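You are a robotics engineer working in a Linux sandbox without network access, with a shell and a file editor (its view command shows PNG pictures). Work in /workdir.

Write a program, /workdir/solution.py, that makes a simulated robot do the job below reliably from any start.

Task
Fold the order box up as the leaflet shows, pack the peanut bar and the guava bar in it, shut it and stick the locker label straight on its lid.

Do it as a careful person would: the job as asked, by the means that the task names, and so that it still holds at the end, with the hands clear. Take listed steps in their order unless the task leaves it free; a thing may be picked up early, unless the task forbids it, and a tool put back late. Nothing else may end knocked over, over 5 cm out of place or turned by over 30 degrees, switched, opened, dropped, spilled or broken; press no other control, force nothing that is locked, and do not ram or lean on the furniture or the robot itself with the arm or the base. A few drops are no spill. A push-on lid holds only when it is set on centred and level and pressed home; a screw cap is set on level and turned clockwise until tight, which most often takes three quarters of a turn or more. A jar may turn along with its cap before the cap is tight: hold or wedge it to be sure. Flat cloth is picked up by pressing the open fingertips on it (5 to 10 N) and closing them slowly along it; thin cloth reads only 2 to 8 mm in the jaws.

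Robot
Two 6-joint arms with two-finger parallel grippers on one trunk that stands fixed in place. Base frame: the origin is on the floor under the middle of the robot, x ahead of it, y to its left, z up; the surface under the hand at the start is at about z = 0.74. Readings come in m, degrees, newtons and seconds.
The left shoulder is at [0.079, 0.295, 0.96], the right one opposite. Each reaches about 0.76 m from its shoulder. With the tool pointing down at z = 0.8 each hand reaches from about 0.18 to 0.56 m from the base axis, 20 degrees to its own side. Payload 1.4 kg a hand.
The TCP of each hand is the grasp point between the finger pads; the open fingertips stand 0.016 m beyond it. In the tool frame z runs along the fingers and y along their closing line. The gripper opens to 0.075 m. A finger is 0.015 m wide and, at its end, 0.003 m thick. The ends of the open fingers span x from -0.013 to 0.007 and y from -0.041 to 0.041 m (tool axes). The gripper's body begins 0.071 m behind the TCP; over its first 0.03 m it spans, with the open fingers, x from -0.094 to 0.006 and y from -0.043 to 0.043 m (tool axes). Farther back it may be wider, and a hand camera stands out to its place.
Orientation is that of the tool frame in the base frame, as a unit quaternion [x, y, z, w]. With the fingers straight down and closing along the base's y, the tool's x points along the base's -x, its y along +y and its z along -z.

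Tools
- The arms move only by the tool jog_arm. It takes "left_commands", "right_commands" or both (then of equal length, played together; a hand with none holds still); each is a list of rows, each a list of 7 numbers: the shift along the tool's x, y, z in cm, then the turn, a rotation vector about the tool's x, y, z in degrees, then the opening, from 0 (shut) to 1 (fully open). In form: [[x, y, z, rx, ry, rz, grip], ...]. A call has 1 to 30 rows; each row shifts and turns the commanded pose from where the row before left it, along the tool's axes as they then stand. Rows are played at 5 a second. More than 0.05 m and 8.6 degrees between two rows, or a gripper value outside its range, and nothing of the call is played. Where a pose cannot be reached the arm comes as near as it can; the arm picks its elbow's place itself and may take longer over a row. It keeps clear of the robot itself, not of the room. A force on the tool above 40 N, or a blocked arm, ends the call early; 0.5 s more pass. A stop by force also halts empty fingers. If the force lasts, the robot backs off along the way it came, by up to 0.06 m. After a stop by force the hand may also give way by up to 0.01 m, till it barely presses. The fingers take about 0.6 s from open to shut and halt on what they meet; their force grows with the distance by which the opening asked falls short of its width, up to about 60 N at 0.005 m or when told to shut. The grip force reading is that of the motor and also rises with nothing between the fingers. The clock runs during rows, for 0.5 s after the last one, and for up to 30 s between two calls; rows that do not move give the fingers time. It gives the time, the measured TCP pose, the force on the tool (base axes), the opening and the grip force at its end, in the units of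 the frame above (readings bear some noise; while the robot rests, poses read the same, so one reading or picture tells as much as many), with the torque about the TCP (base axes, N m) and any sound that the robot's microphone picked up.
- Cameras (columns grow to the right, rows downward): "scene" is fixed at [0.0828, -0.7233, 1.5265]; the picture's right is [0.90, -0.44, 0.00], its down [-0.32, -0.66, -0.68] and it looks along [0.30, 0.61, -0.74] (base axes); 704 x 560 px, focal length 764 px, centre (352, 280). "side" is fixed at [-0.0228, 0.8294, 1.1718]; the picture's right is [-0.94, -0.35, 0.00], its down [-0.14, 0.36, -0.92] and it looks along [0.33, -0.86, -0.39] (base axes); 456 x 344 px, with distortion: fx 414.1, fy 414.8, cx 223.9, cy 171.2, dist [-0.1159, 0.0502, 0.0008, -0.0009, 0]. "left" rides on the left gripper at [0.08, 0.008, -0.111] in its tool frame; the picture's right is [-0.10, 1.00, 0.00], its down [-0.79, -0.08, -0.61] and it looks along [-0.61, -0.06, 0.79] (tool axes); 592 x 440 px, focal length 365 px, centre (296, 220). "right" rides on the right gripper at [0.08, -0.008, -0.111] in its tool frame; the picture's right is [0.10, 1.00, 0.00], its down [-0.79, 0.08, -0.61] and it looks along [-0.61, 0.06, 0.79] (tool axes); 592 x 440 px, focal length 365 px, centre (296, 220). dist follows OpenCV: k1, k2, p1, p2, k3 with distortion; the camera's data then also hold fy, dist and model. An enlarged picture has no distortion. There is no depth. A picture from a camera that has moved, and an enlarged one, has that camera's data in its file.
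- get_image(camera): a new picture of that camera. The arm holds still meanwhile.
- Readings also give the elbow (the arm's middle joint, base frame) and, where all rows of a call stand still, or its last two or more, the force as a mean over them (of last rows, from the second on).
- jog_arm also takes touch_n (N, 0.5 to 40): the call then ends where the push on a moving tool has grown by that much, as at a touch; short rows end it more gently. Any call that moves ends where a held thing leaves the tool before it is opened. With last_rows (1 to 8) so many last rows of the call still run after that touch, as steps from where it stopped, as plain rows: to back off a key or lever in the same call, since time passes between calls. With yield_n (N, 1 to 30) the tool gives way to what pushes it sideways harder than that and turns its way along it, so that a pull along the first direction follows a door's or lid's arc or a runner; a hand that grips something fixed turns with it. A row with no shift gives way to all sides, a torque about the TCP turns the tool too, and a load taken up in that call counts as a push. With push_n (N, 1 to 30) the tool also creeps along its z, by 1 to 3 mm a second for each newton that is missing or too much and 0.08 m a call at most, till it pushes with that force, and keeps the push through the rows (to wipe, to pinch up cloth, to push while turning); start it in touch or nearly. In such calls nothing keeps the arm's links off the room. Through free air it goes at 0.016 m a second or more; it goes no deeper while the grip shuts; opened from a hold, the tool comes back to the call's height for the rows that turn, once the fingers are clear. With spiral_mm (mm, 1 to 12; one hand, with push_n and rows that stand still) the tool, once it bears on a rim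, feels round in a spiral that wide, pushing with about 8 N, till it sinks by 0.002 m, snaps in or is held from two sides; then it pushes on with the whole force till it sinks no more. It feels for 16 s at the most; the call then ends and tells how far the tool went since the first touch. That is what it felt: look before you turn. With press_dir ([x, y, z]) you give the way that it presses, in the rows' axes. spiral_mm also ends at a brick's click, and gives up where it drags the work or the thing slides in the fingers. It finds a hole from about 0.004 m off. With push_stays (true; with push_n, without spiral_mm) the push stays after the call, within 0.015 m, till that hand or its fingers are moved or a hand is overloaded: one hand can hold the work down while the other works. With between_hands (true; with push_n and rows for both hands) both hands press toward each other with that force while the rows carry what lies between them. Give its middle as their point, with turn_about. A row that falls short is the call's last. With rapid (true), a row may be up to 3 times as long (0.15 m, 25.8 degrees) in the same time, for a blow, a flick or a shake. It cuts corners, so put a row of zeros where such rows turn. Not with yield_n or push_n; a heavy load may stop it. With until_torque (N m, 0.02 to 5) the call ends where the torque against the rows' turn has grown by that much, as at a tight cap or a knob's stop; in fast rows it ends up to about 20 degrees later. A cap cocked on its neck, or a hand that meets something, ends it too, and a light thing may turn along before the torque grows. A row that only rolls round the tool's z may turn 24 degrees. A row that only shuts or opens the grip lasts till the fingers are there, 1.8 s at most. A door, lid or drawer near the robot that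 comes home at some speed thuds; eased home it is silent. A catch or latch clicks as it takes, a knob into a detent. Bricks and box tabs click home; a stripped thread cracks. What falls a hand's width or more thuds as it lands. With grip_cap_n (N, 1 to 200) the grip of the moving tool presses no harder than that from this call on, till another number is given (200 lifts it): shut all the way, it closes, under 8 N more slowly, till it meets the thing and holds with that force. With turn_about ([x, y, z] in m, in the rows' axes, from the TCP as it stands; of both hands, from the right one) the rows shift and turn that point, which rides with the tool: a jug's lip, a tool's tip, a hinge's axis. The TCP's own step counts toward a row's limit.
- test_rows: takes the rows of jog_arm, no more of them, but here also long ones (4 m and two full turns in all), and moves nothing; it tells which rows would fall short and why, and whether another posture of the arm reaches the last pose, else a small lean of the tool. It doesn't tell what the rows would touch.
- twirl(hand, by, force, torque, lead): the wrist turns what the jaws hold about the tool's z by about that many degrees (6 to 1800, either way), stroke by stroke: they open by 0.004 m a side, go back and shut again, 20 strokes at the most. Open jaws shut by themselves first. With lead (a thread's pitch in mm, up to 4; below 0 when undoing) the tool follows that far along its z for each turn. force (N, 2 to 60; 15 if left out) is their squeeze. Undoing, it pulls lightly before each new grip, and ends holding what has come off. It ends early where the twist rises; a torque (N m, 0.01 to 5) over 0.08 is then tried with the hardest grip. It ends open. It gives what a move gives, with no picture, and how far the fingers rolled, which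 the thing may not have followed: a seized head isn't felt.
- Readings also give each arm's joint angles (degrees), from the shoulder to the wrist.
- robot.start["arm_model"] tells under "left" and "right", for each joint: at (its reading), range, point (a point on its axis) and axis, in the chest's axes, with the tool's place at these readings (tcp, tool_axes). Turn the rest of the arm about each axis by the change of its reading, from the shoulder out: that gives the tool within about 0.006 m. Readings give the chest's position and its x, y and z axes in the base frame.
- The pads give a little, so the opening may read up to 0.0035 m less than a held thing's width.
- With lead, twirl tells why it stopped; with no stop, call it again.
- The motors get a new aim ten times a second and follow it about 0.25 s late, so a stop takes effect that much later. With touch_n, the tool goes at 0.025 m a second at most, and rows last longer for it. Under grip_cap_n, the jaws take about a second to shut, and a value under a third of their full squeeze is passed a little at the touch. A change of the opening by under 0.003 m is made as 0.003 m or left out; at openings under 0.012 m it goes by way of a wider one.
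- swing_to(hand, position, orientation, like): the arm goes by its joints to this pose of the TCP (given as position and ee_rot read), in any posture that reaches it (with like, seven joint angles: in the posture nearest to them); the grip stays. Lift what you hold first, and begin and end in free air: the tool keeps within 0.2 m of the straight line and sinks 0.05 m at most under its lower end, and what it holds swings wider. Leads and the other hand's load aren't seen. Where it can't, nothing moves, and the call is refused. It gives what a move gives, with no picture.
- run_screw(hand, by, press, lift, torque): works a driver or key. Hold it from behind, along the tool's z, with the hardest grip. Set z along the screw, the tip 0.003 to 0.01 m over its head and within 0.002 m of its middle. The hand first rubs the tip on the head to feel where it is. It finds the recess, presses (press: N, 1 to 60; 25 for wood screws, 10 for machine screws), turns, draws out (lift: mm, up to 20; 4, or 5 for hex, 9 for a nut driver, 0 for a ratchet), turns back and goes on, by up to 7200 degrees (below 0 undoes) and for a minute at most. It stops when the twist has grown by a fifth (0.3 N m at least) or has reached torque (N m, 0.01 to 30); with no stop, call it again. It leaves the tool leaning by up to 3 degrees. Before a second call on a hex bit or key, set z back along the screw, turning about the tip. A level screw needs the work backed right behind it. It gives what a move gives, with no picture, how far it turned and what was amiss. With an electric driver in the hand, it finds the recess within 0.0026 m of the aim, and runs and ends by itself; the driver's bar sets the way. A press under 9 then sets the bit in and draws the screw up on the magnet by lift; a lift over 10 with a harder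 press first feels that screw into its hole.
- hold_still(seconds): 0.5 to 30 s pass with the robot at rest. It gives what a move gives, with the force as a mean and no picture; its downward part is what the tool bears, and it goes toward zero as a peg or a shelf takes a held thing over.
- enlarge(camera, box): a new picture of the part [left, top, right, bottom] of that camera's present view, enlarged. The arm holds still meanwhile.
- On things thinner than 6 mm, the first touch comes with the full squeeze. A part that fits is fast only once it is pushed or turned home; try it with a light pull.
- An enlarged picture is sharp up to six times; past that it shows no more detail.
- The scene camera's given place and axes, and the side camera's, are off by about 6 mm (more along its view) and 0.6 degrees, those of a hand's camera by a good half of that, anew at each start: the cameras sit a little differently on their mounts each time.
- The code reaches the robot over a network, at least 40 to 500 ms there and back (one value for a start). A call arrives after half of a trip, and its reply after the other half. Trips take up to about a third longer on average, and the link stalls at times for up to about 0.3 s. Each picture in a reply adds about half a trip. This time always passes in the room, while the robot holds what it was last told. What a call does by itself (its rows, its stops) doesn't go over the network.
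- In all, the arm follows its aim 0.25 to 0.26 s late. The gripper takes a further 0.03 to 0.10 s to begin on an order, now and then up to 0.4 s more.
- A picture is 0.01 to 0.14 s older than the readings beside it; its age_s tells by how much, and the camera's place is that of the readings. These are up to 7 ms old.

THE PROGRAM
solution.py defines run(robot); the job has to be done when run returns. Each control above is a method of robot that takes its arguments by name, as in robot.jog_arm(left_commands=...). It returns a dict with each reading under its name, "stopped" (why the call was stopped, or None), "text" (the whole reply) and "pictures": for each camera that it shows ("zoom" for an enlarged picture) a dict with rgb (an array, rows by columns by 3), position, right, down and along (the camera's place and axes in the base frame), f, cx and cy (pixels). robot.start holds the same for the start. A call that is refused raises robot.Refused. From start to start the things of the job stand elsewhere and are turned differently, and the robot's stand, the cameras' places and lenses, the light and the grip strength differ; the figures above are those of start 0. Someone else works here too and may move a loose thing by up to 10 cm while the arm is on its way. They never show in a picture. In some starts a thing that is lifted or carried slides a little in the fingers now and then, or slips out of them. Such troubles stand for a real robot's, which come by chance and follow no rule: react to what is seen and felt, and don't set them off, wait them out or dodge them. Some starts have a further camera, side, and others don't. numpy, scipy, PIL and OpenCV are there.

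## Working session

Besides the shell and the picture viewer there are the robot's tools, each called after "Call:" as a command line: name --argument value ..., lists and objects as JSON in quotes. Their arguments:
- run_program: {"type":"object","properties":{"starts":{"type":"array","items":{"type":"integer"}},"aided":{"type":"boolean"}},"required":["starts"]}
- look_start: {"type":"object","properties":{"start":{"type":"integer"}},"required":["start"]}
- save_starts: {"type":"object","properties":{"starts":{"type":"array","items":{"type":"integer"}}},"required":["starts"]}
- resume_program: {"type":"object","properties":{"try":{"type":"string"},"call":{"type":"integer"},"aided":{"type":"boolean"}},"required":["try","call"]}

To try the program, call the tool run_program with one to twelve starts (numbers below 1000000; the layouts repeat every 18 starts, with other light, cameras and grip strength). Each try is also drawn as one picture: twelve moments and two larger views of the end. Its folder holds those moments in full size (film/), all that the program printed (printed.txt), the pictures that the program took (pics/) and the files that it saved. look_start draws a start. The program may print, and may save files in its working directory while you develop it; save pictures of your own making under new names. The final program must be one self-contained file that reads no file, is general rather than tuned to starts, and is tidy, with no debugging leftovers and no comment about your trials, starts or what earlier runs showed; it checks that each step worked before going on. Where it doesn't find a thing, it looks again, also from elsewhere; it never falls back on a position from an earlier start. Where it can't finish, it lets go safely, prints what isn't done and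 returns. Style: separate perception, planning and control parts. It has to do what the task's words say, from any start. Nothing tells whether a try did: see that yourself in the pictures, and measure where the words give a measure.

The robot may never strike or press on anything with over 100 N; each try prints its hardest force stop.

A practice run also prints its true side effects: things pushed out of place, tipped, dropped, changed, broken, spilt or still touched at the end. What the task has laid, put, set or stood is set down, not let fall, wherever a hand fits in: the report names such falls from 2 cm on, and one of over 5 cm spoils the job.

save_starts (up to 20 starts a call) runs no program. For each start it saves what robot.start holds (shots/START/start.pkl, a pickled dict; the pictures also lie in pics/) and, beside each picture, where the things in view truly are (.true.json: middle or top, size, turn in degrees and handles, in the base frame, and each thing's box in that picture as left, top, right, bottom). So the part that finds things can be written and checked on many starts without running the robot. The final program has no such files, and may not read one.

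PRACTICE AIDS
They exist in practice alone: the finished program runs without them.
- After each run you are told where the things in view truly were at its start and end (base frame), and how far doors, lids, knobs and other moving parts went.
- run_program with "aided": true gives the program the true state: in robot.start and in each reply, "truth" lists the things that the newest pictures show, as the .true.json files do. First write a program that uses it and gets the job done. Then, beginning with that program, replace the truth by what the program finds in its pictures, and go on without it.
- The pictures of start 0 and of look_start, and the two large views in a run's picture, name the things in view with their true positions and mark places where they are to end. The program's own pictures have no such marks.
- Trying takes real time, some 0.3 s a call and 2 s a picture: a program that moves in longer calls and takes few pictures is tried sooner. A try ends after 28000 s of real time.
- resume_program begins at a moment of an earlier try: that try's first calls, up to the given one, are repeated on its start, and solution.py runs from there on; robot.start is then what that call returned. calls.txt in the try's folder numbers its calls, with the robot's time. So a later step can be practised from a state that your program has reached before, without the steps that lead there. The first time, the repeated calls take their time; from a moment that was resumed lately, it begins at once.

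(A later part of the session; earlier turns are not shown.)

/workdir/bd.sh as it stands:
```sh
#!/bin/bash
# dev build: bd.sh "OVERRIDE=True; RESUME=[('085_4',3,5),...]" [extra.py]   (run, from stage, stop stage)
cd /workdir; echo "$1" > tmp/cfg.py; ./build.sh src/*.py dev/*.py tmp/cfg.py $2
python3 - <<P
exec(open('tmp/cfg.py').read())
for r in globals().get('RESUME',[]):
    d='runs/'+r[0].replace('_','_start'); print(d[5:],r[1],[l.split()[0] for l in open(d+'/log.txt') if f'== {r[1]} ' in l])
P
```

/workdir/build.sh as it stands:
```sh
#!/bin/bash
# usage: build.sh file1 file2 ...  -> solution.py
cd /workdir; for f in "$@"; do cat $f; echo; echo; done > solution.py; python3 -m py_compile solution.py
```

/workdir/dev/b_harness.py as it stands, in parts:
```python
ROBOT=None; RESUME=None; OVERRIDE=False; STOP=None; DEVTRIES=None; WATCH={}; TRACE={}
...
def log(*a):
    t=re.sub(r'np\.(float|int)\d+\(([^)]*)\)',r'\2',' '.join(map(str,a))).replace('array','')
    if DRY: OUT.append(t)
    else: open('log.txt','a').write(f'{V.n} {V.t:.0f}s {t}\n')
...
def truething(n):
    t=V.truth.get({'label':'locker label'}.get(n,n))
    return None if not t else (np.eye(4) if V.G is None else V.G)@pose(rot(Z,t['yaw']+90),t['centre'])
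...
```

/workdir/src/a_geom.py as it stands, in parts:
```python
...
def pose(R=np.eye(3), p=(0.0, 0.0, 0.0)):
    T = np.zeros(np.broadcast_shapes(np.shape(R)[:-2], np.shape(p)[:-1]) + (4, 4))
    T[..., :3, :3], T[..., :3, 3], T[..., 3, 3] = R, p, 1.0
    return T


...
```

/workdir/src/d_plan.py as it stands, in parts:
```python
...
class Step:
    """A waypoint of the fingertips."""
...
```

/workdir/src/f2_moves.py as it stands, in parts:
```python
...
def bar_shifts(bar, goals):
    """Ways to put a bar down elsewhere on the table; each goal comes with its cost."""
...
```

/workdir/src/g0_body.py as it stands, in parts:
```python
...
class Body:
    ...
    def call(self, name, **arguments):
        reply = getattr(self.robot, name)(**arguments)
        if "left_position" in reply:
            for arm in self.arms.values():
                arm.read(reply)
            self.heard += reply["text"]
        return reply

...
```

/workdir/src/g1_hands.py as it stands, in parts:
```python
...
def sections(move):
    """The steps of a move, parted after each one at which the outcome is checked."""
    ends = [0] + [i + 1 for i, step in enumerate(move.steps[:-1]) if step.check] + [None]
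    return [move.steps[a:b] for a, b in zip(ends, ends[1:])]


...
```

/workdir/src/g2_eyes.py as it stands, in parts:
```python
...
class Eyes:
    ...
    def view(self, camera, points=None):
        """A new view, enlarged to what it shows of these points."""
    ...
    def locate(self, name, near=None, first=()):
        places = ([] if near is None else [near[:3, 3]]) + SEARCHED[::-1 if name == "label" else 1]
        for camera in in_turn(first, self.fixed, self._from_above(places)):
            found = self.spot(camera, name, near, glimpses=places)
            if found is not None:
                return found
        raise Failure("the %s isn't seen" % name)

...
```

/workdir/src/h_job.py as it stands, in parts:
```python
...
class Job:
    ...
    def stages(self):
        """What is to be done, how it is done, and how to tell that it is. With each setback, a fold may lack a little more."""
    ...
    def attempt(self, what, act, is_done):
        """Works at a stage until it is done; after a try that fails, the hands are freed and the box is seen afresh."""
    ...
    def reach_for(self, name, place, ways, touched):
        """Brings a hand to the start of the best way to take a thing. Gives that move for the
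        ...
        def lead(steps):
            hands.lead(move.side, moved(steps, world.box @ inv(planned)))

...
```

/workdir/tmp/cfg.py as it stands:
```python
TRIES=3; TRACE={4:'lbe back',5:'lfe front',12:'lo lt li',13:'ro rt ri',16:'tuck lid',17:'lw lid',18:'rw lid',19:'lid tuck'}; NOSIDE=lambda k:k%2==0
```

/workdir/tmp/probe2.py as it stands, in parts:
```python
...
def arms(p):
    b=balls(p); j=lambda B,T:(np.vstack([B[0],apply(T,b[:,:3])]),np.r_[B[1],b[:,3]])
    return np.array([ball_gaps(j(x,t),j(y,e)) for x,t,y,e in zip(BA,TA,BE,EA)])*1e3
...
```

```bash
cd /workdir && python3 - <<'E'
import glob,collections,numpy as np
for d in sorted(glob.glob('runs/112_*')+glob.glob('runs/107_*')):
    L=[l.split() for l in open(d+'/calls.txt') if l[0].isdigit()]
    S=collections.defaultdict(list)
    for a,b in zip(L,L[1:]): S[b[3]].append(float(b[1])-float(a[1]))
    print(d[5:],{k:round(min(v),1) for k,v in S.items()})
E
f=$(ls runs/112_start128/pics/*.json | grep -v true | head -20 | tail -1); cat $f | tr -d ' \n' | cut -c1-600; echo; python3 - <<'E'
import pickle
s=pickle.load(open('/workdir/shots/0/start.pkl','rb')); print(list(s.keys()))
import json,glob
for f in glob.glob('/workdir/shots/0/pics/*scene*.true.json'):
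    T=json.load(open(f)); T=T if isinstance(T,list) else T['things']
    print([t for t in T if 'bar' in t['name']])
E
```

```text
107_start103 {'jog_arm': 0.9, 'enlarge': 0.2, 'swing_to': 0.9, 'hold_still': 1.9}
107_start105 {'jog_arm': 0.8, 'enlarge': 0.1, 'swing_to': 0.8, 'hold_still': 1.6}
107_start106 {'jog_arm': 0.8, 'enlarge': 0.0, 'swing_to': 0.8, 'hold_still': 1.6}
107_start109 {'jog_arm': 0.9, 'enlarge': 0.2, 'hold_still': 1.9, 'swing_to': 1.0}
107_start110 {'jog_arm': 0.7, 'enlarge': 0.0, 'hold_still': 1.6, 'swing_to': 0.7}
107_start113 {'jog_arm': 0.9, 'enlarge': 0.1, 'swing_to': 0.9, 'hold_still': 1.8}
107_start116 {'jog_arm': 1.1, 'enlarge': 0.4, 'swing_to': 1.1}
107_start117 {'jog_arm': 0.8, 'enlarge': 0.1, 'hold_still': 1.6, 'swing_to': 0.8}
107_start118 {'jog_arm': 0.9, 'enlarge': 0.1, 'hold_still': 1.8, 'swing_to': 0.9}
107_start120 {'jog_arm': 1.2, 'enlarge': 0.4, 'swing_to': 1.3, 'hold_still': 6.0}
107_start125 {'jog_arm': 0.7, 'enlarge': 0.0, 'swing_to': 0.7, 'hold_still': 1.6}
107_start94 {'jog_arm': 1.0, 'enlarge': 0.3, 'swing_to': 1.1, 'hold_still': 2.1}
112_start116 {'jog_arm': 1.1, 'enlarge': 0.3, 'swing_to': 1.1, 'hold_still': 2.1}
112_start118 {'jog_arm': 0.8, 'enlarge': 0.1, 'swing_to': 0.9, 'hold_still': 1.8}
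112_start120 {'jog_arm': 1.1, 'enlarge': 0.4, 'swing_to': 1.2, 'hold_still': 2.2}
112_start126 {'jog_arm': 0.9, 'enlarge': 0.2, 'hold_still': 1.8, 'swing_to': 0.9}
112_start127 {'jog_arm': 0.7, 'enlarge': 0.0, 'swing_to': 0.8, 'hold_still': 1.6}
112_start128 {'jog_arm': 0.8, 'enlarge': 0.1, 'swing_to': 0.8, 'hold_still': 1.7}
112_start129 {'jog_arm': 0.9, 'enlarge': 0.2, 'swing_to': 0.9, 'hold_still': 1.8}
112_start131 {'jog_arm': 0.7, 'enlarge': 0.0, 'hold_still': 1.6, 'swing_to': 0.7}
112_start133 {'jog_arm': 1.1, 'enlarge': 0.4, 'swing_to': 1.2, 'hold_still': 2.2}
112_start137 {'jog_arm': 0.7, 'enlarge': 0.0, 'swing_to': 0.8, 'hold_still': 1.6}
112_start140 {'jog_arm': 0.8, 'enlarge': 0.1, 'swing_to': 0.9, 'hold_still': 1.8}
112_start142 {'jog_arm': 1.1, 'enlarge': 0.3, 'swing_to': 1.1, 'hold_still': 5.9}
{"position":[0.3298,0.7571,1.395],"right":[-0.998,-0.0626,0.0],"down":[-0.0376,0.5991,-0.7998],"along":[0.0501,-0.7982,-0.6003],"f":2574.5,"cx":925.2,"cy":-639.4,"age_s":0.047}

['stopped', 'text', 't', 'left_position', 'left_ee_rot', 'left_force', 'left_moment', 'left_opening', 'left_finger_force', 'left_joint angles', 'left_elbow', 'right_position', 'right_ee_rot', 'right_force', 'right_moment', 'right_opening', 'right_finger_force', 'right_joint angles', 'right_elbow', 'chest position', 'chest axes', 'pictures', 'arm_model']
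[{'name': 'peanut bar', 'centre': [0.411, 0.255, 0.748], 'size': [0.052, 0.085, 0.017], 'yaw': 12.0, 'tilt': 0, 'foot_top_z': [0.74, 0.757], 'box': [240, 128, 270, 165]}, {'name': 'guava bar', 'centre': [0.297, 0.344, 0.748], 'size': [0.052, 0.085, 0.017], 'yaw': -157.0, 'tilt': 0, 'foot_top_z': [0.74, 0.757], 'box': [181, 116, 208, 152]}]
```

```bash
cd /workdir && cat > exp/e64.py <<'E'
def main(job):
    job.attempt(*job.stages()[0]); V.stage=0; w,h=job.world,job.hands; b=h.body
    ways=lambda bar: bar_shifts(bar,[(0,bar)]); side='left'; a=h.arms[side]; sg=[1]
    def g(ops,cap=None,dx=0.):
        rows=[]; here=a.reading
        for o in ops:
            sg[0]*=-1 if dx else 1; rows.append([dx*sg[0]]+[0.]*5+[o/75]); a.command=a.command@pose(p=(dx*sg[0]/100,0,0))
        t=V.t; r=b.call('jog_arm',**{side+'_commands':rows},**({'grip_cap_n':cap} if cap else {})); a.aimed_opening=ops[-1]/1000
        if r['stopped']: a.command=here
        return '%.1f/%.1f%s'%(a.opening*1e3,a.grip,'!'*bool(r['stopped']))+'(%.1f)'%(r['t']-t)
    for nm,kw in (('get_image',dict(camera='left')),('enlarge',dict(camera='left',box=[100,100,300,250])),('test_rows',dict(right_commands=[[0.]*6+[1.]]))):
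        log('K',nm,list(getattr(ROBOT,nm)(**kw).keys()))
    for name in ('guava bar','peanut bar'):
        try:
            for _ in range(3):
                move,w.bars[name]=job.reach_for(name,w.bars[name],ways,[name]); taking,laying=sections(move); side=move.side; a=h.arms[side]
                h.lead(side,taking[:3]); job.eyes.view(side)
                if np.linalg.norm((truething(name)-w.bars[name])[:2,3])<.009: break
                h.lead(side,taking[1::-1]); w.bars[name]=job.eyes.locate(name,w.bars[name])
        except Failure as e: log('X skip',name,e); continue
        W=52.
        def nap(r):
            time.sleep(1.0); return r
        M=dict(A=lambda:(g([W+6]),g([W-2.4]*2)),B=lambda:(g([W+6]),nap(g([W-2.4],dx=.1))),C=lambda:(g([W+6]),g([W-2.4]*6,dx=.1)),
               D=lambda:(g([W+6]),g([W+.8]),g([W-2.4]*2)),E=lambda:(g([W+6]),g([*np.linspace(W+5,W-2.4,10)]+[W-2.4]*4,dx=.1)),
               G=lambda:(g([W+6],8),g([W-2.4]*2)),J=lambda:(g([W+6]),g([W-2.4]+[W-1.2]*5,dx=.1)),K=lambda:(g([75]),nap(g([W-2.4],dx=.1))))
        for k in range(12):
            o=[]
            for tag in 'KBCDEJAG'[:8 if k>5 else 6]:
                r=M[tag]()[-1]; b.call('hold_still',seconds=.5); r+='>%.1f/%.1f'%(a.opening*1e3,a.grip); r+='>'+g([a.aimed_opening*1e3]*2,dx=.05).split('(')[0]; o.append(tag+r)
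                if a.grip<.5: W-=3.5; o.append('W%.1f'%W)
                g([W+10]*2)
                if tag=='G': g([W+10],200)
                if '!' in r: h.lead(side,[Step(taking[2].tip,a.aimed_opening)])
            log('X',name[0],' '.join(o))
            if W<40: break
        g([75]*2); h.lead(side,taking[1::-1])
E
./bd.sh "TRIES=3" exp/e64.py; cat > tmp/gx.py <<'E'
import re,glob,collections,sys
for d in sorted(glob.glob(f'runs/{sys.argv[1]}_*')):
    S=collections.defaultdict(list)
    for l in open(d+'/log.txt'):
        if 'EXC' in l or ' X skip' in l: print(l[:300])
        if ' X ' not in l or 'skip' in l: continue
        n,*toks=l.split(' X ')[1].split()
        for t in toks:
            if t[0]=='W': S[k].append('DENT'); continue
            k=n+t[0]; p=re.findall(r'([\d.]+)/([\d.]+)(!?)',t); o=[]
            for a,f,s in p:
                if not o or abs(float(a)-float(o[-1][0]))>.45 or s: o.append((a,f,s))
            S[k].append('>'.join(f'{a}/{float(f):.0f}{s}' for a,f,s in o))
    print(d)
    for k in sorted(S): print('  ',k,' '.join(S[k]))
E
```

```text
(no output)
```

Call:
run_program --starts '[131,128,110,116]' --aided true

```text
start 131: the program ran to its end; ended at 905 s after 751 calls; force stops 0; side effects: ob candy broken; ob guava broken; picture: runs/113_start131/film.png
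truly, at the start (base frame, m): order box middle [0.343, 0.112, 0.741], turned -90.0 degrees; peanut bar middle [0.304, 0.381, 0.748], turned -28.0 degrees; order box inside top [0.347, 0.112, 0.743], turned -90.0 degrees; guava bar middle [0.4, 0.425, 0.748], turned -176.0 degrees; locker label middle [0.49, -0.283, 0.815], turned -78.0 degrees; order box right front ear middle [0.259, -0.003, 0.741], turned to -0.0 degrees (shut 90.0, open 0.0); order box left inner wall middle [0.341, 0.299, 0.741], turned to 0.0 degrees (shut 90.0, open 0.0); order box left wall top middle [0.341, 0.267, 0.741], turned to 0.0 degrees (shut 90.0, open 0.0); order box right outer wall middle [0.344, -0.01, 0.741], turned to -0.0 degrees (shut 90.0, open 0.0); order box left outer wall middle [0.342, 0.235, 0.741], turned to -0.0 degrees (shut 90.0, open 0.0); order box right wall top middle [0.344, -0.043, 0.741], turned to 0.0 degrees (shut 90.0, open 0.0); order box front wall middle [0.257, 0.112, 0.741], turned to 0.0 degrees (shut 90.0, open 0.0); order box left front ear middle [0.258, 0.226, 0.741], turned to -0.0 degrees (shut 90.0, open 0.0); order box right inner wall middle [0.344, -0.074, 0.741], turned to 0.0 degrees (shut 90.0, open 0.0); order box left back ear middle [0.426, 0.228, 0.741], turned to 0.0 degrees (shut 90.0, open 0.0); order box right back ear middle [0.428, -0.002, 0.741], turned to 0.0 degrees (shut 90.0, open 0.0)
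truly, at the end (base frame, m): order box middle [0.343, 0.112, 0.741], turned -90.0 degrees; peanut bar middle [0.299, 0.381, 0.748], turned -27.0 degrees; order box inside top [0.347, 0.112, 0.743], turned -90.0 degrees; guava bar middle [0.397, 0.426, 0.748], turned -175.0 degrees; locker label middle [0.49, -0.283, 0.815], turned -78.0 degrees; order box left inner wall middle [0.341, 0.299, 0.741], turned to 0.0 degrees (shut 90.0, open 0.0); order box left wall top middle [0.341, 0.267, 0.741], turned to 0.0 degrees (shut 90.0, open 0.0); order box left outer wall middle [0.342, 0.235, 0.741], turned to -0.0 degrees (shut 90.0, open 0.0); order box left front ear middle [0.258, 0.226, 0.741], turned to -0.0 degrees (shut 90.0, open 0.0); order box left back ear middle [0.426, 0.228, 0.741], turned to 0.0 degrees (shut 90.0, open 0.0); label feeder middle [0.549, -0.271, 0.777], turned -78.0 degrees; order box right inner wall middle [0.344, -0.074, 0.741], turned to 0.0 degrees (shut 90.0, open 0.0); order box left lid wing middle [0.512, 0.217, 0.741], turned to 0.0 degrees (shut 90.0, open 0.0); order box front wall middle [0.257, 0.112, 0.741], turned to 0.0 degrees (shut 90.0, open 0.0); order box right wall top middle [0.344, -0.043, 0.741], turned to 0.0 degrees (shut 90.0, open 0.0); order box back wall middle [0.428, 0.113, 0.741], turned to -0.0 degrees (shut 90.0, open 0.0)
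truly, parts that move: order box right front ear turns from 90 (shut) to 0 (open) degrees: -0 at the start, -0 to -0 on the way, -0 at the end; order box left inner wall turns from 90 (shut) to 0 (open) degrees: 0 at the start, 0 to 0 on the way, 0 at the end; order box left wall top turns from 90 (shut) to 0 (open) degrees: 0 at the start, 0 to 0 on the way, 0 at the end; order box right outer wall turns from 90 (shut) to 0 (open) degrees: -0 at the start, -0 to -0 on the way, -0 at the end; order box left outer wall turns from 90 (shut) to 0 (open) degrees: -0 at the start, -0 to -0 on the way, -0 at the end; order box right wall top turns from 90 (shut) to 0 (open) degrees: 0 at the start, 0 to 0 on the way, 0 at the end; order box front wall turns from 90 (shut) to 0 (open) degrees: 0 at the start, 0 to 0 on the way, 0 at the end; order box left front ear turns from 90 (shut) to 0 (open) degrees: -0 at the start, -0 to -0 on the way, -0 at the end

start 128: the program ran to its end; ended at 1064 s after 821 calls; force stops 0; side effects: ob candy broken; ob guava broken; picture: runs/113_start128/film.png
truly, at the start (base frame, m): order box middle [0.505, -0.015, 0.741], turned 50.0 degrees; peanut bar middle [0.351, 0.287, 0.748], turned -108.0 degrees; order box inside top [0.502, -0.013, 0.743], turned 50.0 degrees; guava bar middle [0.509, 0.317, 0.748], turned 155.0 degrees; locker label middle [0.495, -0.291, 0.815], turned -90.0 degrees; order box left back ear middle [0.367, -0.049, 0.741], turned to 0.0 degrees (shut 90.0, open 0.0); order box left lid wing middle [0.308, 0.016, 0.741], turned to 0.0 degrees (shut 90.0, open 0.0); order box left wall top middle [0.405, -0.134, 0.741], turned to 0.0 degrees (shut 90.0, open 0.0); order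 box left inner wall middle [0.385, -0.158, 0.741], turned to 0.0 degrees (shut 90.0, open 0.0); order box left outer wall middle [0.426, -0.109, 0.741], turned to -0.0 degrees (shut 90.0, open 0.0); order box tuck flap middle [0.314, 0.146, 0.741], turned to -0.0 degrees (shut 90.0, open 0.0); order box back wall middle [0.44, 0.04, 0.741], turned to -0.0 degrees (shut 90.0, open 0.0); order box lid middle [0.376, 0.094, 0.741], turned to -0.0 degrees (shut 90.0, open 0.0); order box left front ear middle [0.495, -0.157, 0.741], turned to -0.0 degrees (shut 90.0, open 0.0); order box right lid wing middle [0.441, 0.174, 0.741], turned to 0.0 degrees (shut 90.0, open 0.0); order box front wall middle [0.57, -0.07, 0.741], turned to 0.0 degrees (shut 90.0, open 0.0)
truly, at the end (base frame, m): order box middle [0.505, -0.015, 0.741], turned 50.0 degrees; peanut bar middle [0.348, 0.281, 0.748], turned -109.0 degrees; order box inside top [0.502, -0.013, 0.743], turned 50.0 degrees; guava bar middle [0.51, 0.31, 0.748], turned 155.0 degrees; locker label middle [0.495, -0.291, 0.815], turned -90.0 degrees; order box right lid wing middle [0.441, 0.174, 0.741], turned to 0.0 degrees (shut 90.0, open 0.0); order box tuck flap middle [0.314, 0.146, 0.741], turned to -0.0 degrees (shut 90.0, open 0.0); order box lid middle [0.376, 0.094, 0.741], turned to -0.0 degrees (shut 90.0, open 0.0); order box left inner wall middle [0.385, -0.158, 0.741], turned to 0.0 degrees (shut 90.0, open 0.0); order box left wall top middle [0.405, -0.134, 0.741], turned to 0.0 degrees (shut 90.0, open 0.0); order box right back ear middle [0.515, 0.127, 0.741], turned to 0.0 degrees (shut 90.0, open 0.0); order box left outer wall middle [0.426, -0.109, 0.741], turned to -0.0 degrees (shut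 90.0, open 0.0); label feeder middle [0.555, -0.291, 0.777], turned -90.0 degrees; order box left front ear middle [0.495, -0.157, 0.741], turned to -0.0 degrees (shut 90.0, open 0.0); order box back wall middle [0.44, 0.04, 0.741], turned to -0.0 degrees (shut 90.0, open 0.0); order box left back ear middle [0.367, -0.049, 0.741], turned to 0.0 degrees (shut 90.0, open 0.0)
truly, parts that move: order box left back ear turns from 90 (shut) to 0 (open) degrees: 0 at the start, 0 to 0 on the way, 0 at the end; order box left lid wing turns from 90 (shut) to 0 (open) degrees: 0 at the start, 0 to 0 on the way, 0 at the end; order box left wall top turns from 90 (shut) to 0 (open) degrees: 0 at the start, 0 to 0 on the way, 0 at the end; order box left inner wall turns from 90 (shut) to 0 (open) degrees: 0 at the start, 0 to 0 on the way, 0 at the end; order box left outer wall turns from 90 (shut) to 0 (open) degrees: -0 at the start, -0 to -0 on the way, -0 at the end; order box tuck flap turns from 90 (shut) to 0 (open) degrees: -0 at the start, -0 to -0 on the way, -0 at the end; order box back wall turns from 90 (shut) to 0 (open) degrees: -0 at the start, -0 to -0 on the way, -0 at the end; order box lid turns from 90 (shut) to 0 (open) degrees: -0 at the start, -0 to -0 on the way, -0 at the end

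start 110: the program ran to its end; ended at 1217 s after 1010 calls; force stops 0; side effects: ob candy broken; ob guava broken; picture: runs/113_start110/film.png
truly, at the start (base frame, m): order box middle [0.505, -0.015, 0.741], turned 50.0 degrees; peanut bar middle [0.351, 0.287, 0.748], turned -108.0 degrees; order box inside top [0.502, -0.013, 0.743], turned 50.0 degrees; guava bar middle [0.509, 0.317, 0.748], turned 155.0 degrees; locker label middle [0.495, -0.291, 0.815], turned -90.0 degrees; order box left back ear middle [0.367, -0.049, 0.741], turned to 0.0 degrees (shut 90.0, open 0.0); order box tuck flap middle [0.314, 0.146, 0.741], turned to -0.0 degrees (shut 90.0, open 0.0); order box left lid wing middle [0.308, 0.016, 0.741], turned to 0.0 degrees (shut 90.0, open 0.0); order box right lid wing middle [0.441, 0.174, 0.741], turned to 0.0 degrees (shut 90.0, open 0.0); order box left wall top middle [0.405, -0.134, 0.741], turned to 0.0 degrees (shut 90.0, open 0.0); order box lid middle [0.376, 0.094, 0.741], turned to -0.0 degrees (shut 90.0, open 0.0); order box left inner wall middle [0.385, -0.158, 0.741], turned to 0.0 degrees (shut 90.0, open 0.0); order box left outer wall middle [0.426, -0.109, 0.741], turned to -0.0 degrees (shut 90.0, open 0.0); order box back wall middle [0.44, 0.04, 0.741], turned to -0.0 degrees (shut 90.0, open 0.0); order box right back ear middle [0.515, 0.127, 0.741], turned to 0.0 degrees (shut 90.0, open 0.0); order box left front ear middle [0.495, -0.157, 0.741], turned to -0.0 degrees (shut 90.0, open 0.0)
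truly, at the end (base frame, m): order box middle [0.505, -0.015, 0.741], turned 50.0 degrees; peanut bar middle [0.356, 0.293, 0.748], turned -109.0 degrees; order box inside top [0.502, -0.013, 0.743], turned 50.0 degrees; guava bar middle [0.498, 0.303, 0.748], turned 155.0 degrees; locker label middle [0.495, -0.291, 0.815], turned -90.0 degrees; order box tuck flap middle [0.314, 0.146, 0.741], turned to -0.0 degrees (shut 90.0, open 0.0); order box right lid wing middle [0.441, 0.174, 0.741], turned to 0.0 degrees (shut 90.0, open 0.0); order box lid middle [0.376, 0.094, 0.741], turned to -0.0 degrees (shut 90.0, open 0.0); order box left inner wall middle [0.385, -0.158, 0.741], turned to 0.0 degrees (shut 90.0, open 0.0); order box left wall top middle [0.405, -0.134, 0.741], turned to 0.0 degrees (shut 90.0, open 0.0); order box right back ear middle [0.515, 0.127, 0.741], turned to 0.0 degrees (shut 90.0, open 0.0); order box left outer wall middle [0.426, -0.109, 0.741], turned to -0.0 degrees (shut 90.0, open 0.0); label feeder middle [0.555, -0.291, 0.777], turned -90.0 degrees; order box left front ear middle [0.495, -0.157, 0.741], turned to -0.0 degrees (shut 90.0, open 0.0); order box back wall middle [0.44, 0.04, 0.741], turned to -0.0 degrees (shut 90.0, open 0.0); order box left back ear middle [0.367, -0.049, 0.741], turned to 0.0 degrees (shut 90.0, open 0.0)
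truly, parts that move: order box left back ear turns from 90 (shut) to 0 (open) degrees: 0 at the start, 0 to 0 on the way, 0 at the end; order box tuck flap turns from 90 (shut) to 0 (open) degrees: -0 at the start, -0 to -0 on the way, -0 at the end; order box left lid wing turns from 90 (shut) to 0 (open) degrees: 0 at the start, 0 to 0 on the way, 0 at the end; order box right lid wing turns from 90 (shut) to 0 (open) degrees: 0 at the start, 0 to 0 on the way, 0 at the end; order box left wall top turns from 90 (shut) to 0 (open) degrees: 0 at the start, 0 to 0 on the way, 0 at the end; order box lid turns from 90 (shut) to 0 (open) degrees: -0 at the start, -0 to -0 on the way, -0 at the end; order box left inner wall turns from 90 (shut) to 0 (open) degrees: 0 at the start, 0 to 0 on the way, 0 at the end; order box left outer wall turns from 90 (shut) to 0 (open) degrees: -0 at the start, -0 to -0 on the way, -0 at the end

start 116: the program ran to its end; ended at 1221 s after 783 calls; force stops 0; side effects: ob candy broken; ob guava broken; picture: runs/113_start116/film.png
truly, at the start (base frame, m): order box middle [0.255, 0.04, 0.741], turned -97.0 degrees; peanut bar middle [0.293, 0.349, 0.748], turned -24.0 degrees; order box inside top [0.259, 0.039, 0.743], turned -97.0 degrees; guava bar middle [0.476, 0.243, 0.748], turned 57.0 degrees; locker label middle [0.448, -0.336, 0.815], turned -70.0 degrees; order box left inner wall middle [0.278, 0.225, 0.741], turned to 0.0 degrees (shut 90.0, open 0.0); order box left wall top middle [0.274, 0.193, 0.741], turned to 0.0 degrees (shut 90.0, open 0.0); order box right outer wall middle [0.24, -0.082, 0.741], turned to -0.0 degrees (shut 90.0, open 0.0); order box right back ear middle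 [0.324, -0.085, 0.741], turned to 0.0 degrees (shut 90.0, open 0.0); order box left outer wall middle [0.27, 0.161, 0.741], turned to -0.0 degrees (shut 90.0, open 0.0); order box right wall top middle [0.236, -0.114, 0.741], turned to 0.0 degrees (shut 90.0, open 0.0); order box left back ear middle [0.353, 0.143, 0.741], turned to 0.0 degrees (shut 90.0, open 0.0); order box back wall middle [0.34, 0.029, 0.741], turned to -0.0 degrees (shut 90.0, open 0.0); order box right inner wall middle [0.232, -0.146, 0.741], turned to 0.0 degrees (shut 90.0, open 0.0); order box right front ear middle [0.157, -0.064, 0.741], turned to -0.0 degrees (shut 90.0, open 0.0); order box left front ear middle [0.186, 0.164, 0.741], turned to -0.0 degrees (shut 90.0, open 0.0)
truly, at the end (base frame, m): order box middle [0.255, 0.04, 0.741], turned -97.0 degrees; peanut bar middle [0.234, 0.37, 0.748], turned -23.0 degrees; order box inside top [0.259, 0.039, 0.743], turned -97.0 degrees; guava bar middle [0.482, 0.243, 0.748], turned 57.0 degrees; locker label middle [0.448, -0.336, 0.815], turned -70.0 degrees; order box right inner wall middle [0.232, -0.146, 0.741], turned to 0.0 degrees (shut 90.0, open 0.0); order box left inner wall middle [0.278, 0.225, 0.741], turned to 0.0 degrees (shut 90.0, open 0.0); order box right wall top middle [0.236, -0.114, 0.741], turned to 0.0 degrees (shut 90.0, open 0.0); order box right outer wall middle [0.24, -0.082, 0.741], turned to -0.0 degrees (shut 90.0, open 0.0); order box left wall top middle [0.274, 0.193, 0.741], turned to 0.0 degrees (shut 90.0, open 0.0); order box right back ear middle [0.324, -0.085, 0.741], turned to 0.0 degrees (shut 90.0, open 0.0); order box right front ear middle [0.157, -0.064, 0.741], turned to -0.0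 degrees (shut 90.0, open 0.0); order box left outer wall middle [0.27, 0.161, 0.741], turned to -0.0 degrees (shut 90.0, open 0.0); order box left front ear middle [0.186, 0.164, 0.741], turned to -0.0 degrees (shut 90.0, open 0.0); order box right lid wing middle [0.411, -0.084, 0.741], turned to 0.0 degrees (shut 90.0, open 0.0); order box left back ear middle [0.353, 0.143, 0.741], turned to 0.0 degrees (shut 90.0, open 0.0)
truly, parts that move: order box left inner wall turns from 90 (shut) to 0 (open) degrees: 0 at the start, 0 to 0 on the way, 0 at the end; order box left wall top turns from 90 (shut) to 0 (open) degrees: 0 at the start, 0 to 0 on the way, 0 at the end; order box right outer wall turns from 90 (shut) to 0 (open) degrees: -0 at the start, -0 to -0 on the way, -0 at the end; order box right back ear turns from 90 (shut) to 0 (open) degrees: 0 at the start, 0 to 0 on the way, 0 at the end; order box left outer wall turns from 90 (shut) to 0 (open) degrees: -0 at the start, -0 to -0 on the way, -0 at the end; order box right wall top turns from 90 (shut) to 0 (open) degrees: 0 at the start, 0 to 0 on the way, 0 at the end; order box left back ear turns from 90 (shut) to 0 (open) degrees: 0 at the start, 0 to 0 on the way, 0 at the end; order box back wall turns from 90 (shut) to 0 (open) degrees: -0 at the start, -0 to -0 on the way, -0 at the end
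```

```bash
cd /workdir && grep -h " K " runs/113_start131/log.txt | cut -c1-300; python3 tmp/gx.py 113
```

```text
62 74s K get_image ['stopped', 'text', 'taken', 'truth', 'pictures']
62 74s K enlarge ['stopped', 'text', '2.93 times; it has an f, cx and cy of its own', 'truth', 'pictures']
62 74s K test_rows ['stopped', 'text', 'every row is in reach', 'truth', 'pictures']
runs/113_start110
   gA 45.6/6! 45.4/7! 45.6/6 45.6/6! 45.6/6! 45.6/6!
   gB 49.4/6! 49.4/6! 46.4/4 45.6/6! 46.7/4 46.4/4 46.2/3 45.4/7! 45.6/6! 45.6/6! 45.6/6 45.6/6!
   gC 50.0/4 50.2/5 45.9/6! 45.6/6! 45.6/6! 45.6/7! 45.6/5! 45.6/6 45.6/6! 45.6/6! 45.6/6! 46.2/4
   gD 49.1/7! 49.7/6! 46.4/4 45.6/5! 45.9/5! 45.6/5! 45.6/5! 45.4/7! 46.4/4 45.4/7 45.6/5! 45.4/7!
   gE 50.0/4 49.7/5 46.2/5 46.2/3! 46.2/4! 46.2/4>46.2/4! 46.2/4 46.2/4! 46.2/4 46.2/4! 46.4/4 46.2/4!
   gG 46.2/4! 46.2/4! 46.2/4 46.2/3>46.2/3! 45.4/6 45.6/5
   gJ 50.5/2 50.8/2 46.4/3 46.7/3 47.3/2 46.7/3 46.7/3 46.7/3 46.4/3 46.7/3 47.5/1 47.5/0
   gK 49.7/5! 49.7/5! 47.3/36>49.7/0>49.7/0! DENT 46.4/3 46.2/6>46.2/6! 45.9/6!>45.9/6! 45.9/5! 46.4/4 46.4/3 46.4/3 46.4/4 46.4/3
   pA 44.3/19 44.0/11 44.0/12 44.0/12 43.7/14 44.0/11
   pB 46.2/4! 46.4/3 46.7/3 44.3/19 44.3/17 44.0/20 44.3/18 44.3/18 44.0/12 44.0/12 43.7/14 43.7/15
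   pC 46.7/3 46.2/3! 45.4/8 44.3/20 44.6/15 44.3/16 44.0/19 44.0/18 44.0/12 43.7/14 44.0/12 43.7/14
   pD 45.6/8 46.7/4 46.4/3 44.3/19 44.3/16 44.3/17 44.3/18 44.0/12 43.7/12 44.0/12 44.0/11 44.0/11
   pE 46.2/5 46.4/4 47.8/0 DENT 44.3/17 44.3/16 44.3/17 44.3/18 43.7/13 44.0/13 44.0/13 44.0/12 44.0/12
   pG 45.4/8 44.6/7 45.1/5 44.6/8 44.8/7 44.8/7
   pJ 46.4/4 46.7/3 44.8/12 44.8/12 44.8/12 44.8/12 44.8/12 44.8/7 44.8/6 44.6/8 44.6/8 44.6/8
   pK 49.7/0! DENT 45.6/8! 45.6/8 44.3/16 44.0/25>44.6/16 44.3/18 44.3/14 44.3/18 43.2/20>43.7/14 43.7/14 43.7/14 43.7/13
runs/113_start116
   gA 39.4/0! DENT
   gB 50.3/3 49.9/4 50.3/3 49.9/4 50.3/4 43.3/4 42.9/7
   gC 49.9/4 49.5/6! 49.9/4 49.5/6! 49.9/4 43.3/5 42.9/7
   gD 49.1/6! 49.9/4 49.5/5! 49.5/5! 49.9/5 42.9/7 41.7/3! DENT
   gE 49.9/4 49.5/6 49.9/4 49.1/7 49.9/0 DENT 43.3/6 39.8/5
   gG 35.5/16>35.5/0! DENT
   gJ 50.3/3 50.3/4 50.3/3 51.1/2 47.6/0 DENT 44.1/2 40.2/4
   gK 49.5/5>49.5/6! 50.3/4 49.5/5! 49.1/6! 49.5/5! 43.7/4 42.9/6
   pA 42.9/2 42.1/6! 43.3/1 41.0/14 40.6/13 40.2/10
   pB 50.3/5 47.2/5 44.1/7 44.1/10 44.1/9 43.7/6 43.7/7 41.7/6 42.9/1 42.9/3 41.0/11 41.0/14
   pC 49.9/0! DENT 47.2/5 44.1/10 44.5/8 44.1/8 43.7/6 43.7/6 42.5/2 42.5/1 42.9/2 41.0/11 40.6/14
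   pD 46.8/6 46.8/7 44.1/10 44.1/8 43.7/6! 43.7/7 42.5/0! 41.7/7 42.9/2 42.9/3 40.6/14 40.6/15
   pE 46.8/6 46.0/0 DENT 43.7/11 44.1/8 43.7/7 43.7/7 42.5/2 42.5/3 42.1/3 44.1/0 DENT 40.6/13 40.6/12
   pG 42.9/2 42.5/2 42.5/2 41.7/7 41.7/7 41.0/5
   pJ 47.2/4 44.5/7 44.1/8 44.5/7 43.3/9 43.7/6 42.5/3 43.7/0 42.5/3 41.7/7 41.3/9 41.0/4
   pK 49.9/6 47.2/5 44.5/9 44.5/8 44.1/8 43.7/6 43.7/6 42.5/3! 42.5/0 42.9/2>42.9/2! 41.0/11 41.0/11
runs/113_start128
   gA 42.7/7! 36.5/12
   gB 50.3/4 49.8/0! DENT 45.6/7! 45.9/5! 46.3/4 45.8/7! 43.3/4 40.2/8
   gC 50.0/4 46.1/7! 45.6/6! 46.3/3 46.1/6! 46.3/3 42.6/7! 39.8/9
   gD 49.6/5! 46.1/5! 46.1/5! 45.5/7! 46.1/5! 45.9/6! 42.8/6 38.1/4!>39.2/1
   gE 49.6/5! 46.3/3 46.3/4 46.1/4! 46.3/3 46.3/4 43.0/6 38.5/1
   gG 42.3/9>42.3/9! 37.7/6
   gJ 50.1/4 46.9/3 47.6/1 47.0/1 46.8/3 46.8/3 44.2/2 40.2/0 DENT
   gK 49.6/6! 49.8/6 46.6/4 45.9/6>45.8/6! 46.6/3 46.5/4 46.6/0! DENT 42.8/9>42.8/0! DENT
   pA 42.1/8! 41.0/18 40.9/19 41.2/17 40.9/19 41.0/19
   pB 49.8/0! DENT 46.3/1 DENT 43.0/4 42.8/4 42.1/7 42.8/4 43.0/4 43.0/4 40.7/21>41.2/17 41.2/17 40.9/19 40.7/22>41.2/17
   pC 47.2/7 44.0/14 42.1/8 42.1/8 42.1/7! 42.1/7! 40.0/38! 42.1/7 41.0/19 41.2/17 41.0/18 40.9/19
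   pD 45.1/4!>46.3/1 44.0/13 40.2/39! 42.1/8 42.1/7! 42.1/8! 42.3/6! 42.8/4 41.2/17 41.2/17 41.2/17 41.2/16
   pE 45.8/2 44.0/13 42.8/4 42.8/4 42.8/4 42.8/4 42.8/4 42.7/4! 41.0/18 41.0/18 41.2/17 41.2/17
   pG 42.1/8 42.1/8 41.9/9 42.6/6 41.9/10 42.1/7
   pJ 46.2/2 41.3/36 43.3/2 44.1/0 43.3/2 43.3/3 43.7/1 43.7/1 DENT 41.4/13 41.4/12 41.4/13 41.9/9
   pK 49.8/7 46.3/1 42.8/10>40.2/38>40.2/37! 42.1/9! 40.0/37! 42.4/8>40.0/38>40.0/39! 43.3/3 42.3/8! 41.2/18 40.9/20 40.9/20 41.0/18
runs/113_start131
   gA 45.3/6 45.3/6 45.5/4! 45.3/7 45.3/6 45.3/6
   gB 49.2/6! 45.3/6! 45.3/7 45.5/5! 45.3/6! 45.3/6! 45.5/6 45.5/5 45.3/6 45.5/5! 45.5/5! 45.5/5!
   gC 49.9/4 45.3/6! 45.5/5! 45.5/6 45.5/5! 45.5/5! 45.3/6 45.3/5 45.3/6 45.3/6 45.3/5 45.3/6
   gD 49.0/7! 45.5/5! 45.3/6 45.5/5! 45.5/5 45.5/5 45.5/4! 45.3/6! 45.5/5! 45.3/6 45.5/5! 45.5/5!
   gE 49.5/0 DENT 46.2/4! 46.0/4 46.2/3! 46.2/4! 46.2/3! 46.2/3! 46.0/4 46.2/2! 46.0/4 46.2/3! 46.2/3!
   gG 45.3/6 46.0/4 45.8/4 46.0/4 46.0/4 45.5/6
   gJ 46.7/2 46.7/2 46.5/2 47.6/1 47.4/1 46.7/2 46.7/2 46.7/3 46.7/2 47.4/1 46.7/3 47.4/1
   gK 49.5/5>49.5/6! 46.5/3 45.3/7 45.3/6 45.3/6! 46.5/3 45.3/6 45.5/5! 46.5/3 46.2/3>46.2/3! 46.5/2 46.5/3
   pB 49.7/8! 46.0/7! 46.2/0! DENT 42.6/0 39.6/1! 38.0/7
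   pC 49.5/9! 46.0/7! 43.2/10 42.6/0 DENT 38.2/7 39.3/2
   pD 49.9/6 46.7/5 43.7/7 40.5/9 39.3/0 39.3/1 DENT
   pE 49.2/0! DENT 46.7/4 43.7/6 39.6/7! 39.1/3 37.3/14
   pJ 46.9/3 47.1/3 43.7/6 40.3/4 39.8/1 37.5/10
   pK 49.9/6 46.7/5 46.7/5 43.2/10>42.6/1>42.6/1! 39.8/8 39.3/2
```

```bash
cd /workdir; ls runs/113_start131/pics | tail -12; grep -n "GENTLE_GRIP\|narrowest" src/*.py; sed -n '1,60p' src/f2_moves.py
```

```text
074_left.json
074_left.png
075_zoom.json
075_zoom.png
079_zoom.json
079_zoom.png
082_zoom.json
082_zoom.png
597_zoom.json
597_zoom.png
601_zoom.json
601_zoom.png
src/a_geom.py:134:FULL_GRIP, GENTLE_GRIP = 200.0, 5.0
src/f2_moves.py:10:                                 Step(grasp, WIDEST, pace=0.005), Step(grasp, BAR[1], squeeze=GENTLE_GRIP),
src/g0_body.py:27:        self.narrowest = 0.0  # the opening that counts as shut, on a soft thing
src/g0_body.py:124:            arm.aimed_opening = float(np.clip(goals[side].opening, arm.narrowest, WIDEST))
src/g0_body.py:183:        arm.aimed_opening, arm.narrowest = opening, 0.0
src/g0_body.py:195:        arm.narrowest = arm.aimed_opening
src/g1_hands.py:146:        if step.squeeze == GENTLE_GRIP:
BAR_BALLS = np.vstack([chain_of_balls((-34, y, 0, 10), (34, y, 0, 10), 4) for y in (-17, 17)])


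def bar_grips(bar, hand_leans):
    """Ways to take a bar by its long sides: the tip pose in the bar's frame, and the steps up to the lift."""
    for side, turn, lean in product(SIDES, (0, 180), hand_leans):
        held = standing(hand(0, lean), np.array([-0.005, 0, -0.009 if lean[1] else -0.004]), 0.06)
        grasp = bar @ pose(rot(Z, turn)) @ held
        yield side, lean, held, [Step(drawn_back(grasp, 0.075), WIDEST), Step(drawn_back(grasp, 0.025), WIDEST, exact=True),
                                 Step(grasp, WIDEST, pace=0.005), Step(grasp, BAR[1], squeeze=GENTLE_GRIP),
                                 Step(shifted(grasp, 0.015 * Z), check=True)]


def bar_packs(world, bar, across):
    """Ways to lay a bar from front to back in the tray, this many mm left of its middle. The hand
    leans toward the robot there, so that it clears the lid."""
    moves = []
    for side, lean, held, steps in bar_grips(bar, [(-30, 0), (-36, 0)]):
        def laid(back, height, opening=0.0, inward=0.0, **more):
            place = np.array([back, across - np.sign(across) * inward, height + 10]) * MM
            return Step(world.box @ pose(p=place) @ held, opening, **more)

        steps = steps + [laid(-2, 80, inward=10), laid(-2, 66, inward=5, exact=True), laid(0, 8), laid(9, 4, pace=0.004),
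                         laid(9, 0, push=-3 * Z, pace=0.003), laid(9, 0), laid(9, 0, 0.06, squeeze=FULL_GRIP),
                         laid(2, 25, 0.06), laid(-6, 80, 0.06, 10)]
        moves.append(Move(side, steps, (lean[0] / 60) ** 2, lean))
    return moves


def bar_shifts(bar, goals):
    """Ways to put a bar down elsewhere on the table; each goal comes with its cost."""
    moves = []
    for side, lean, held, steps in bar_grips(bar, list(product((-45, -30, -15, 0, 15, 25), (0, -12, 12)))):
        for cost, goal in goals:
            laid = goal @ held
            ending = [Step(shifted(laid, 0.015 * Z)), Step(laid, push=-3 * Z, pace=0.004), Step(laid),
                      Step(laid, WIDEST, squeeze=FULL_GRIP), Step(shifted(laid, 0.05 * Z), WIDEST)]
            moves.append(Move(side, steps + ending, cost + (lean[0] / 40) ** 2 + (lean[1] / 8) ** 2, (lean, *goal[:2, 3])))
    return moves


# A wing's angle, and the left hand's heading and lean as it sweeps it there, under the tuck flap
WING_SWEEP = [(0, -70, 0, 60), (55, -70, -10, 62), (110, -72, -22, 68), (165, -78, -26, 77)]


def wing_folds(world, side, goal):
    name, mirror = side + " wing", SIGN[side]
    course, moves = there_and_back(world.angles[name], goal, 22), []
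    states = [{name: angle, "lid": world.angles["lid"] + effort * np.interp(angle, [45, 120, 160], [12, 0, -4])} for angle, effort, _ in course]
    frames = [world.frames(**state)[name] for state in states]
    for turn, upright in product((0, -20, 20), (0, 9, 18)):
        steps = []
        for (angle, effort, is_goal), state, frame in zip(course, states, frames):
            heading, ahead, out = looked_up(WING_SWEEP, angle)
            out -= np.interp(angle, [55, 120], [upright, 0])
            tip = pose(world.box[:3, :3] @ hand(mirror * (heading + turn), (ahead, mirror * out)), apply(frame, [0.155, mirror * 0.117, 0]))
            steps.append(Step(against(frame, name, tip, -frame[:3, 2])[0], 0.0, 2.8 * effort * frame[:3, 2], state,
                              dwell=is_goal * SETTING, tracked=effort == 1))
        first, last = (shifted(steps[i].tip, -0.015 * frames[i][:3, 2]) for i in (0, -1))
        clear = 0.04 * mirror * world.box[:3, 1] + 0.02 * Z
```

View /workdir/runs/113_start131/pics/082_zoom.png

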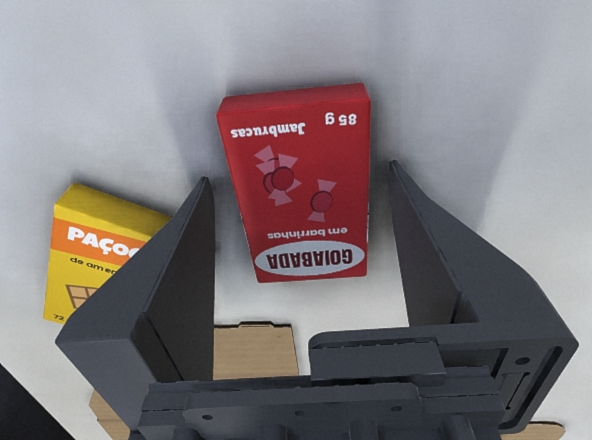

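```bash
cd /workdir && cat > exp/e65.py <<'E'
def main(job):
    job.attempt(*job.stages()[0]); V.stage=0; w,h=job.world,job.hands; b=h.body
    ways=lambda bar: bar_shifts(bar,[(0,bar)]); side='left'; a=h.arms[side]; sg=[1]
    def g(ops,cap=None,dx=0.):
        rows=[]; here=a.reading
        for o in ops:
            sg[0]*=-1 if dx else 1; rows.append([dx*sg[0]]+[0.]*5+[o/75]); a.command=a.command@pose(p=(dx*sg[0]/100,0,0))
        t=V.t; r=b.call('jog_arm',**{side+'_commands':rows},**({'grip_cap_n':cap} if cap else {})); a.aimed_opening=ops[-1]/1000
        if r['stopped']: a.command=here
        return '%.1f/%.1f%s'%(a.opening*1e3,a.grip,'!'*bool(r['stopped']))+'(%.1f)'%(r['t']-t)
    def edge():
        r=ROBOT.enlarge(camera='left',box=[470,310,592,380]); p=r['pictures']['zoom']; im=cv2.GaussianBlur(p['rgb'].astype(np.float32).mean(2),(0,0),2)
        H=im.shape[0]; band=im[int(.15*H):int(.35*H)]; d=np.diff(band,axis=1); return np.median(d.argmax(1))+0*H,p.get('age_s',0),r['text']
    name='guava bar'
    for _ in range(3):
        move,w.bars[name]=job.reach_for(name,w.bars[name],ways,[name]); taking,laying=sections(move); side=move.side; a=h.arms[side]
        h.lead(side,taking[:3]); job.eyes.view(side)
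        if np.linalg.norm((truething(name)-w.bars[name])[:2,3])<.009: break
        h.lead(side,taking[1::-1]); w.bars[name]=job.eyes.locate(name,w.bars[name])
    C=[]
    for o in (70,62,55):
        g([o]*3); e=edge(); C.append((e[0],a.opening*1e3))
    log('T',repr(e[2])); P=np.polyfit(*np.array(C).T,1); log('C',C,P)
    W=52.
    for k in range(4):
        for less in (-4,2.4,1.5,2.4,.8):
            g([75]*2); r=g([W-less],dx=.1); t0=V.t; o=[edge() for _ in range(13)]; b.call('hold_still',seconds=.5)
            log('X %.1f'%(W-less),r,' '.join('%.1f'%np.polyval(P,e[0]) for e in o),'> %.1f/%.1f dt%.2f'%(a.opening*1e3,a.grip,(V.t-t0-.55)/13),'age',' '.join('%d'%(e[1]*100) for e in o))
            if less>2 and a.grip<.5: W-=3.7
    g([75]*2)
E
./bd.sh "TRIES=3" exp/e65.py
```

```text
(no output)
```

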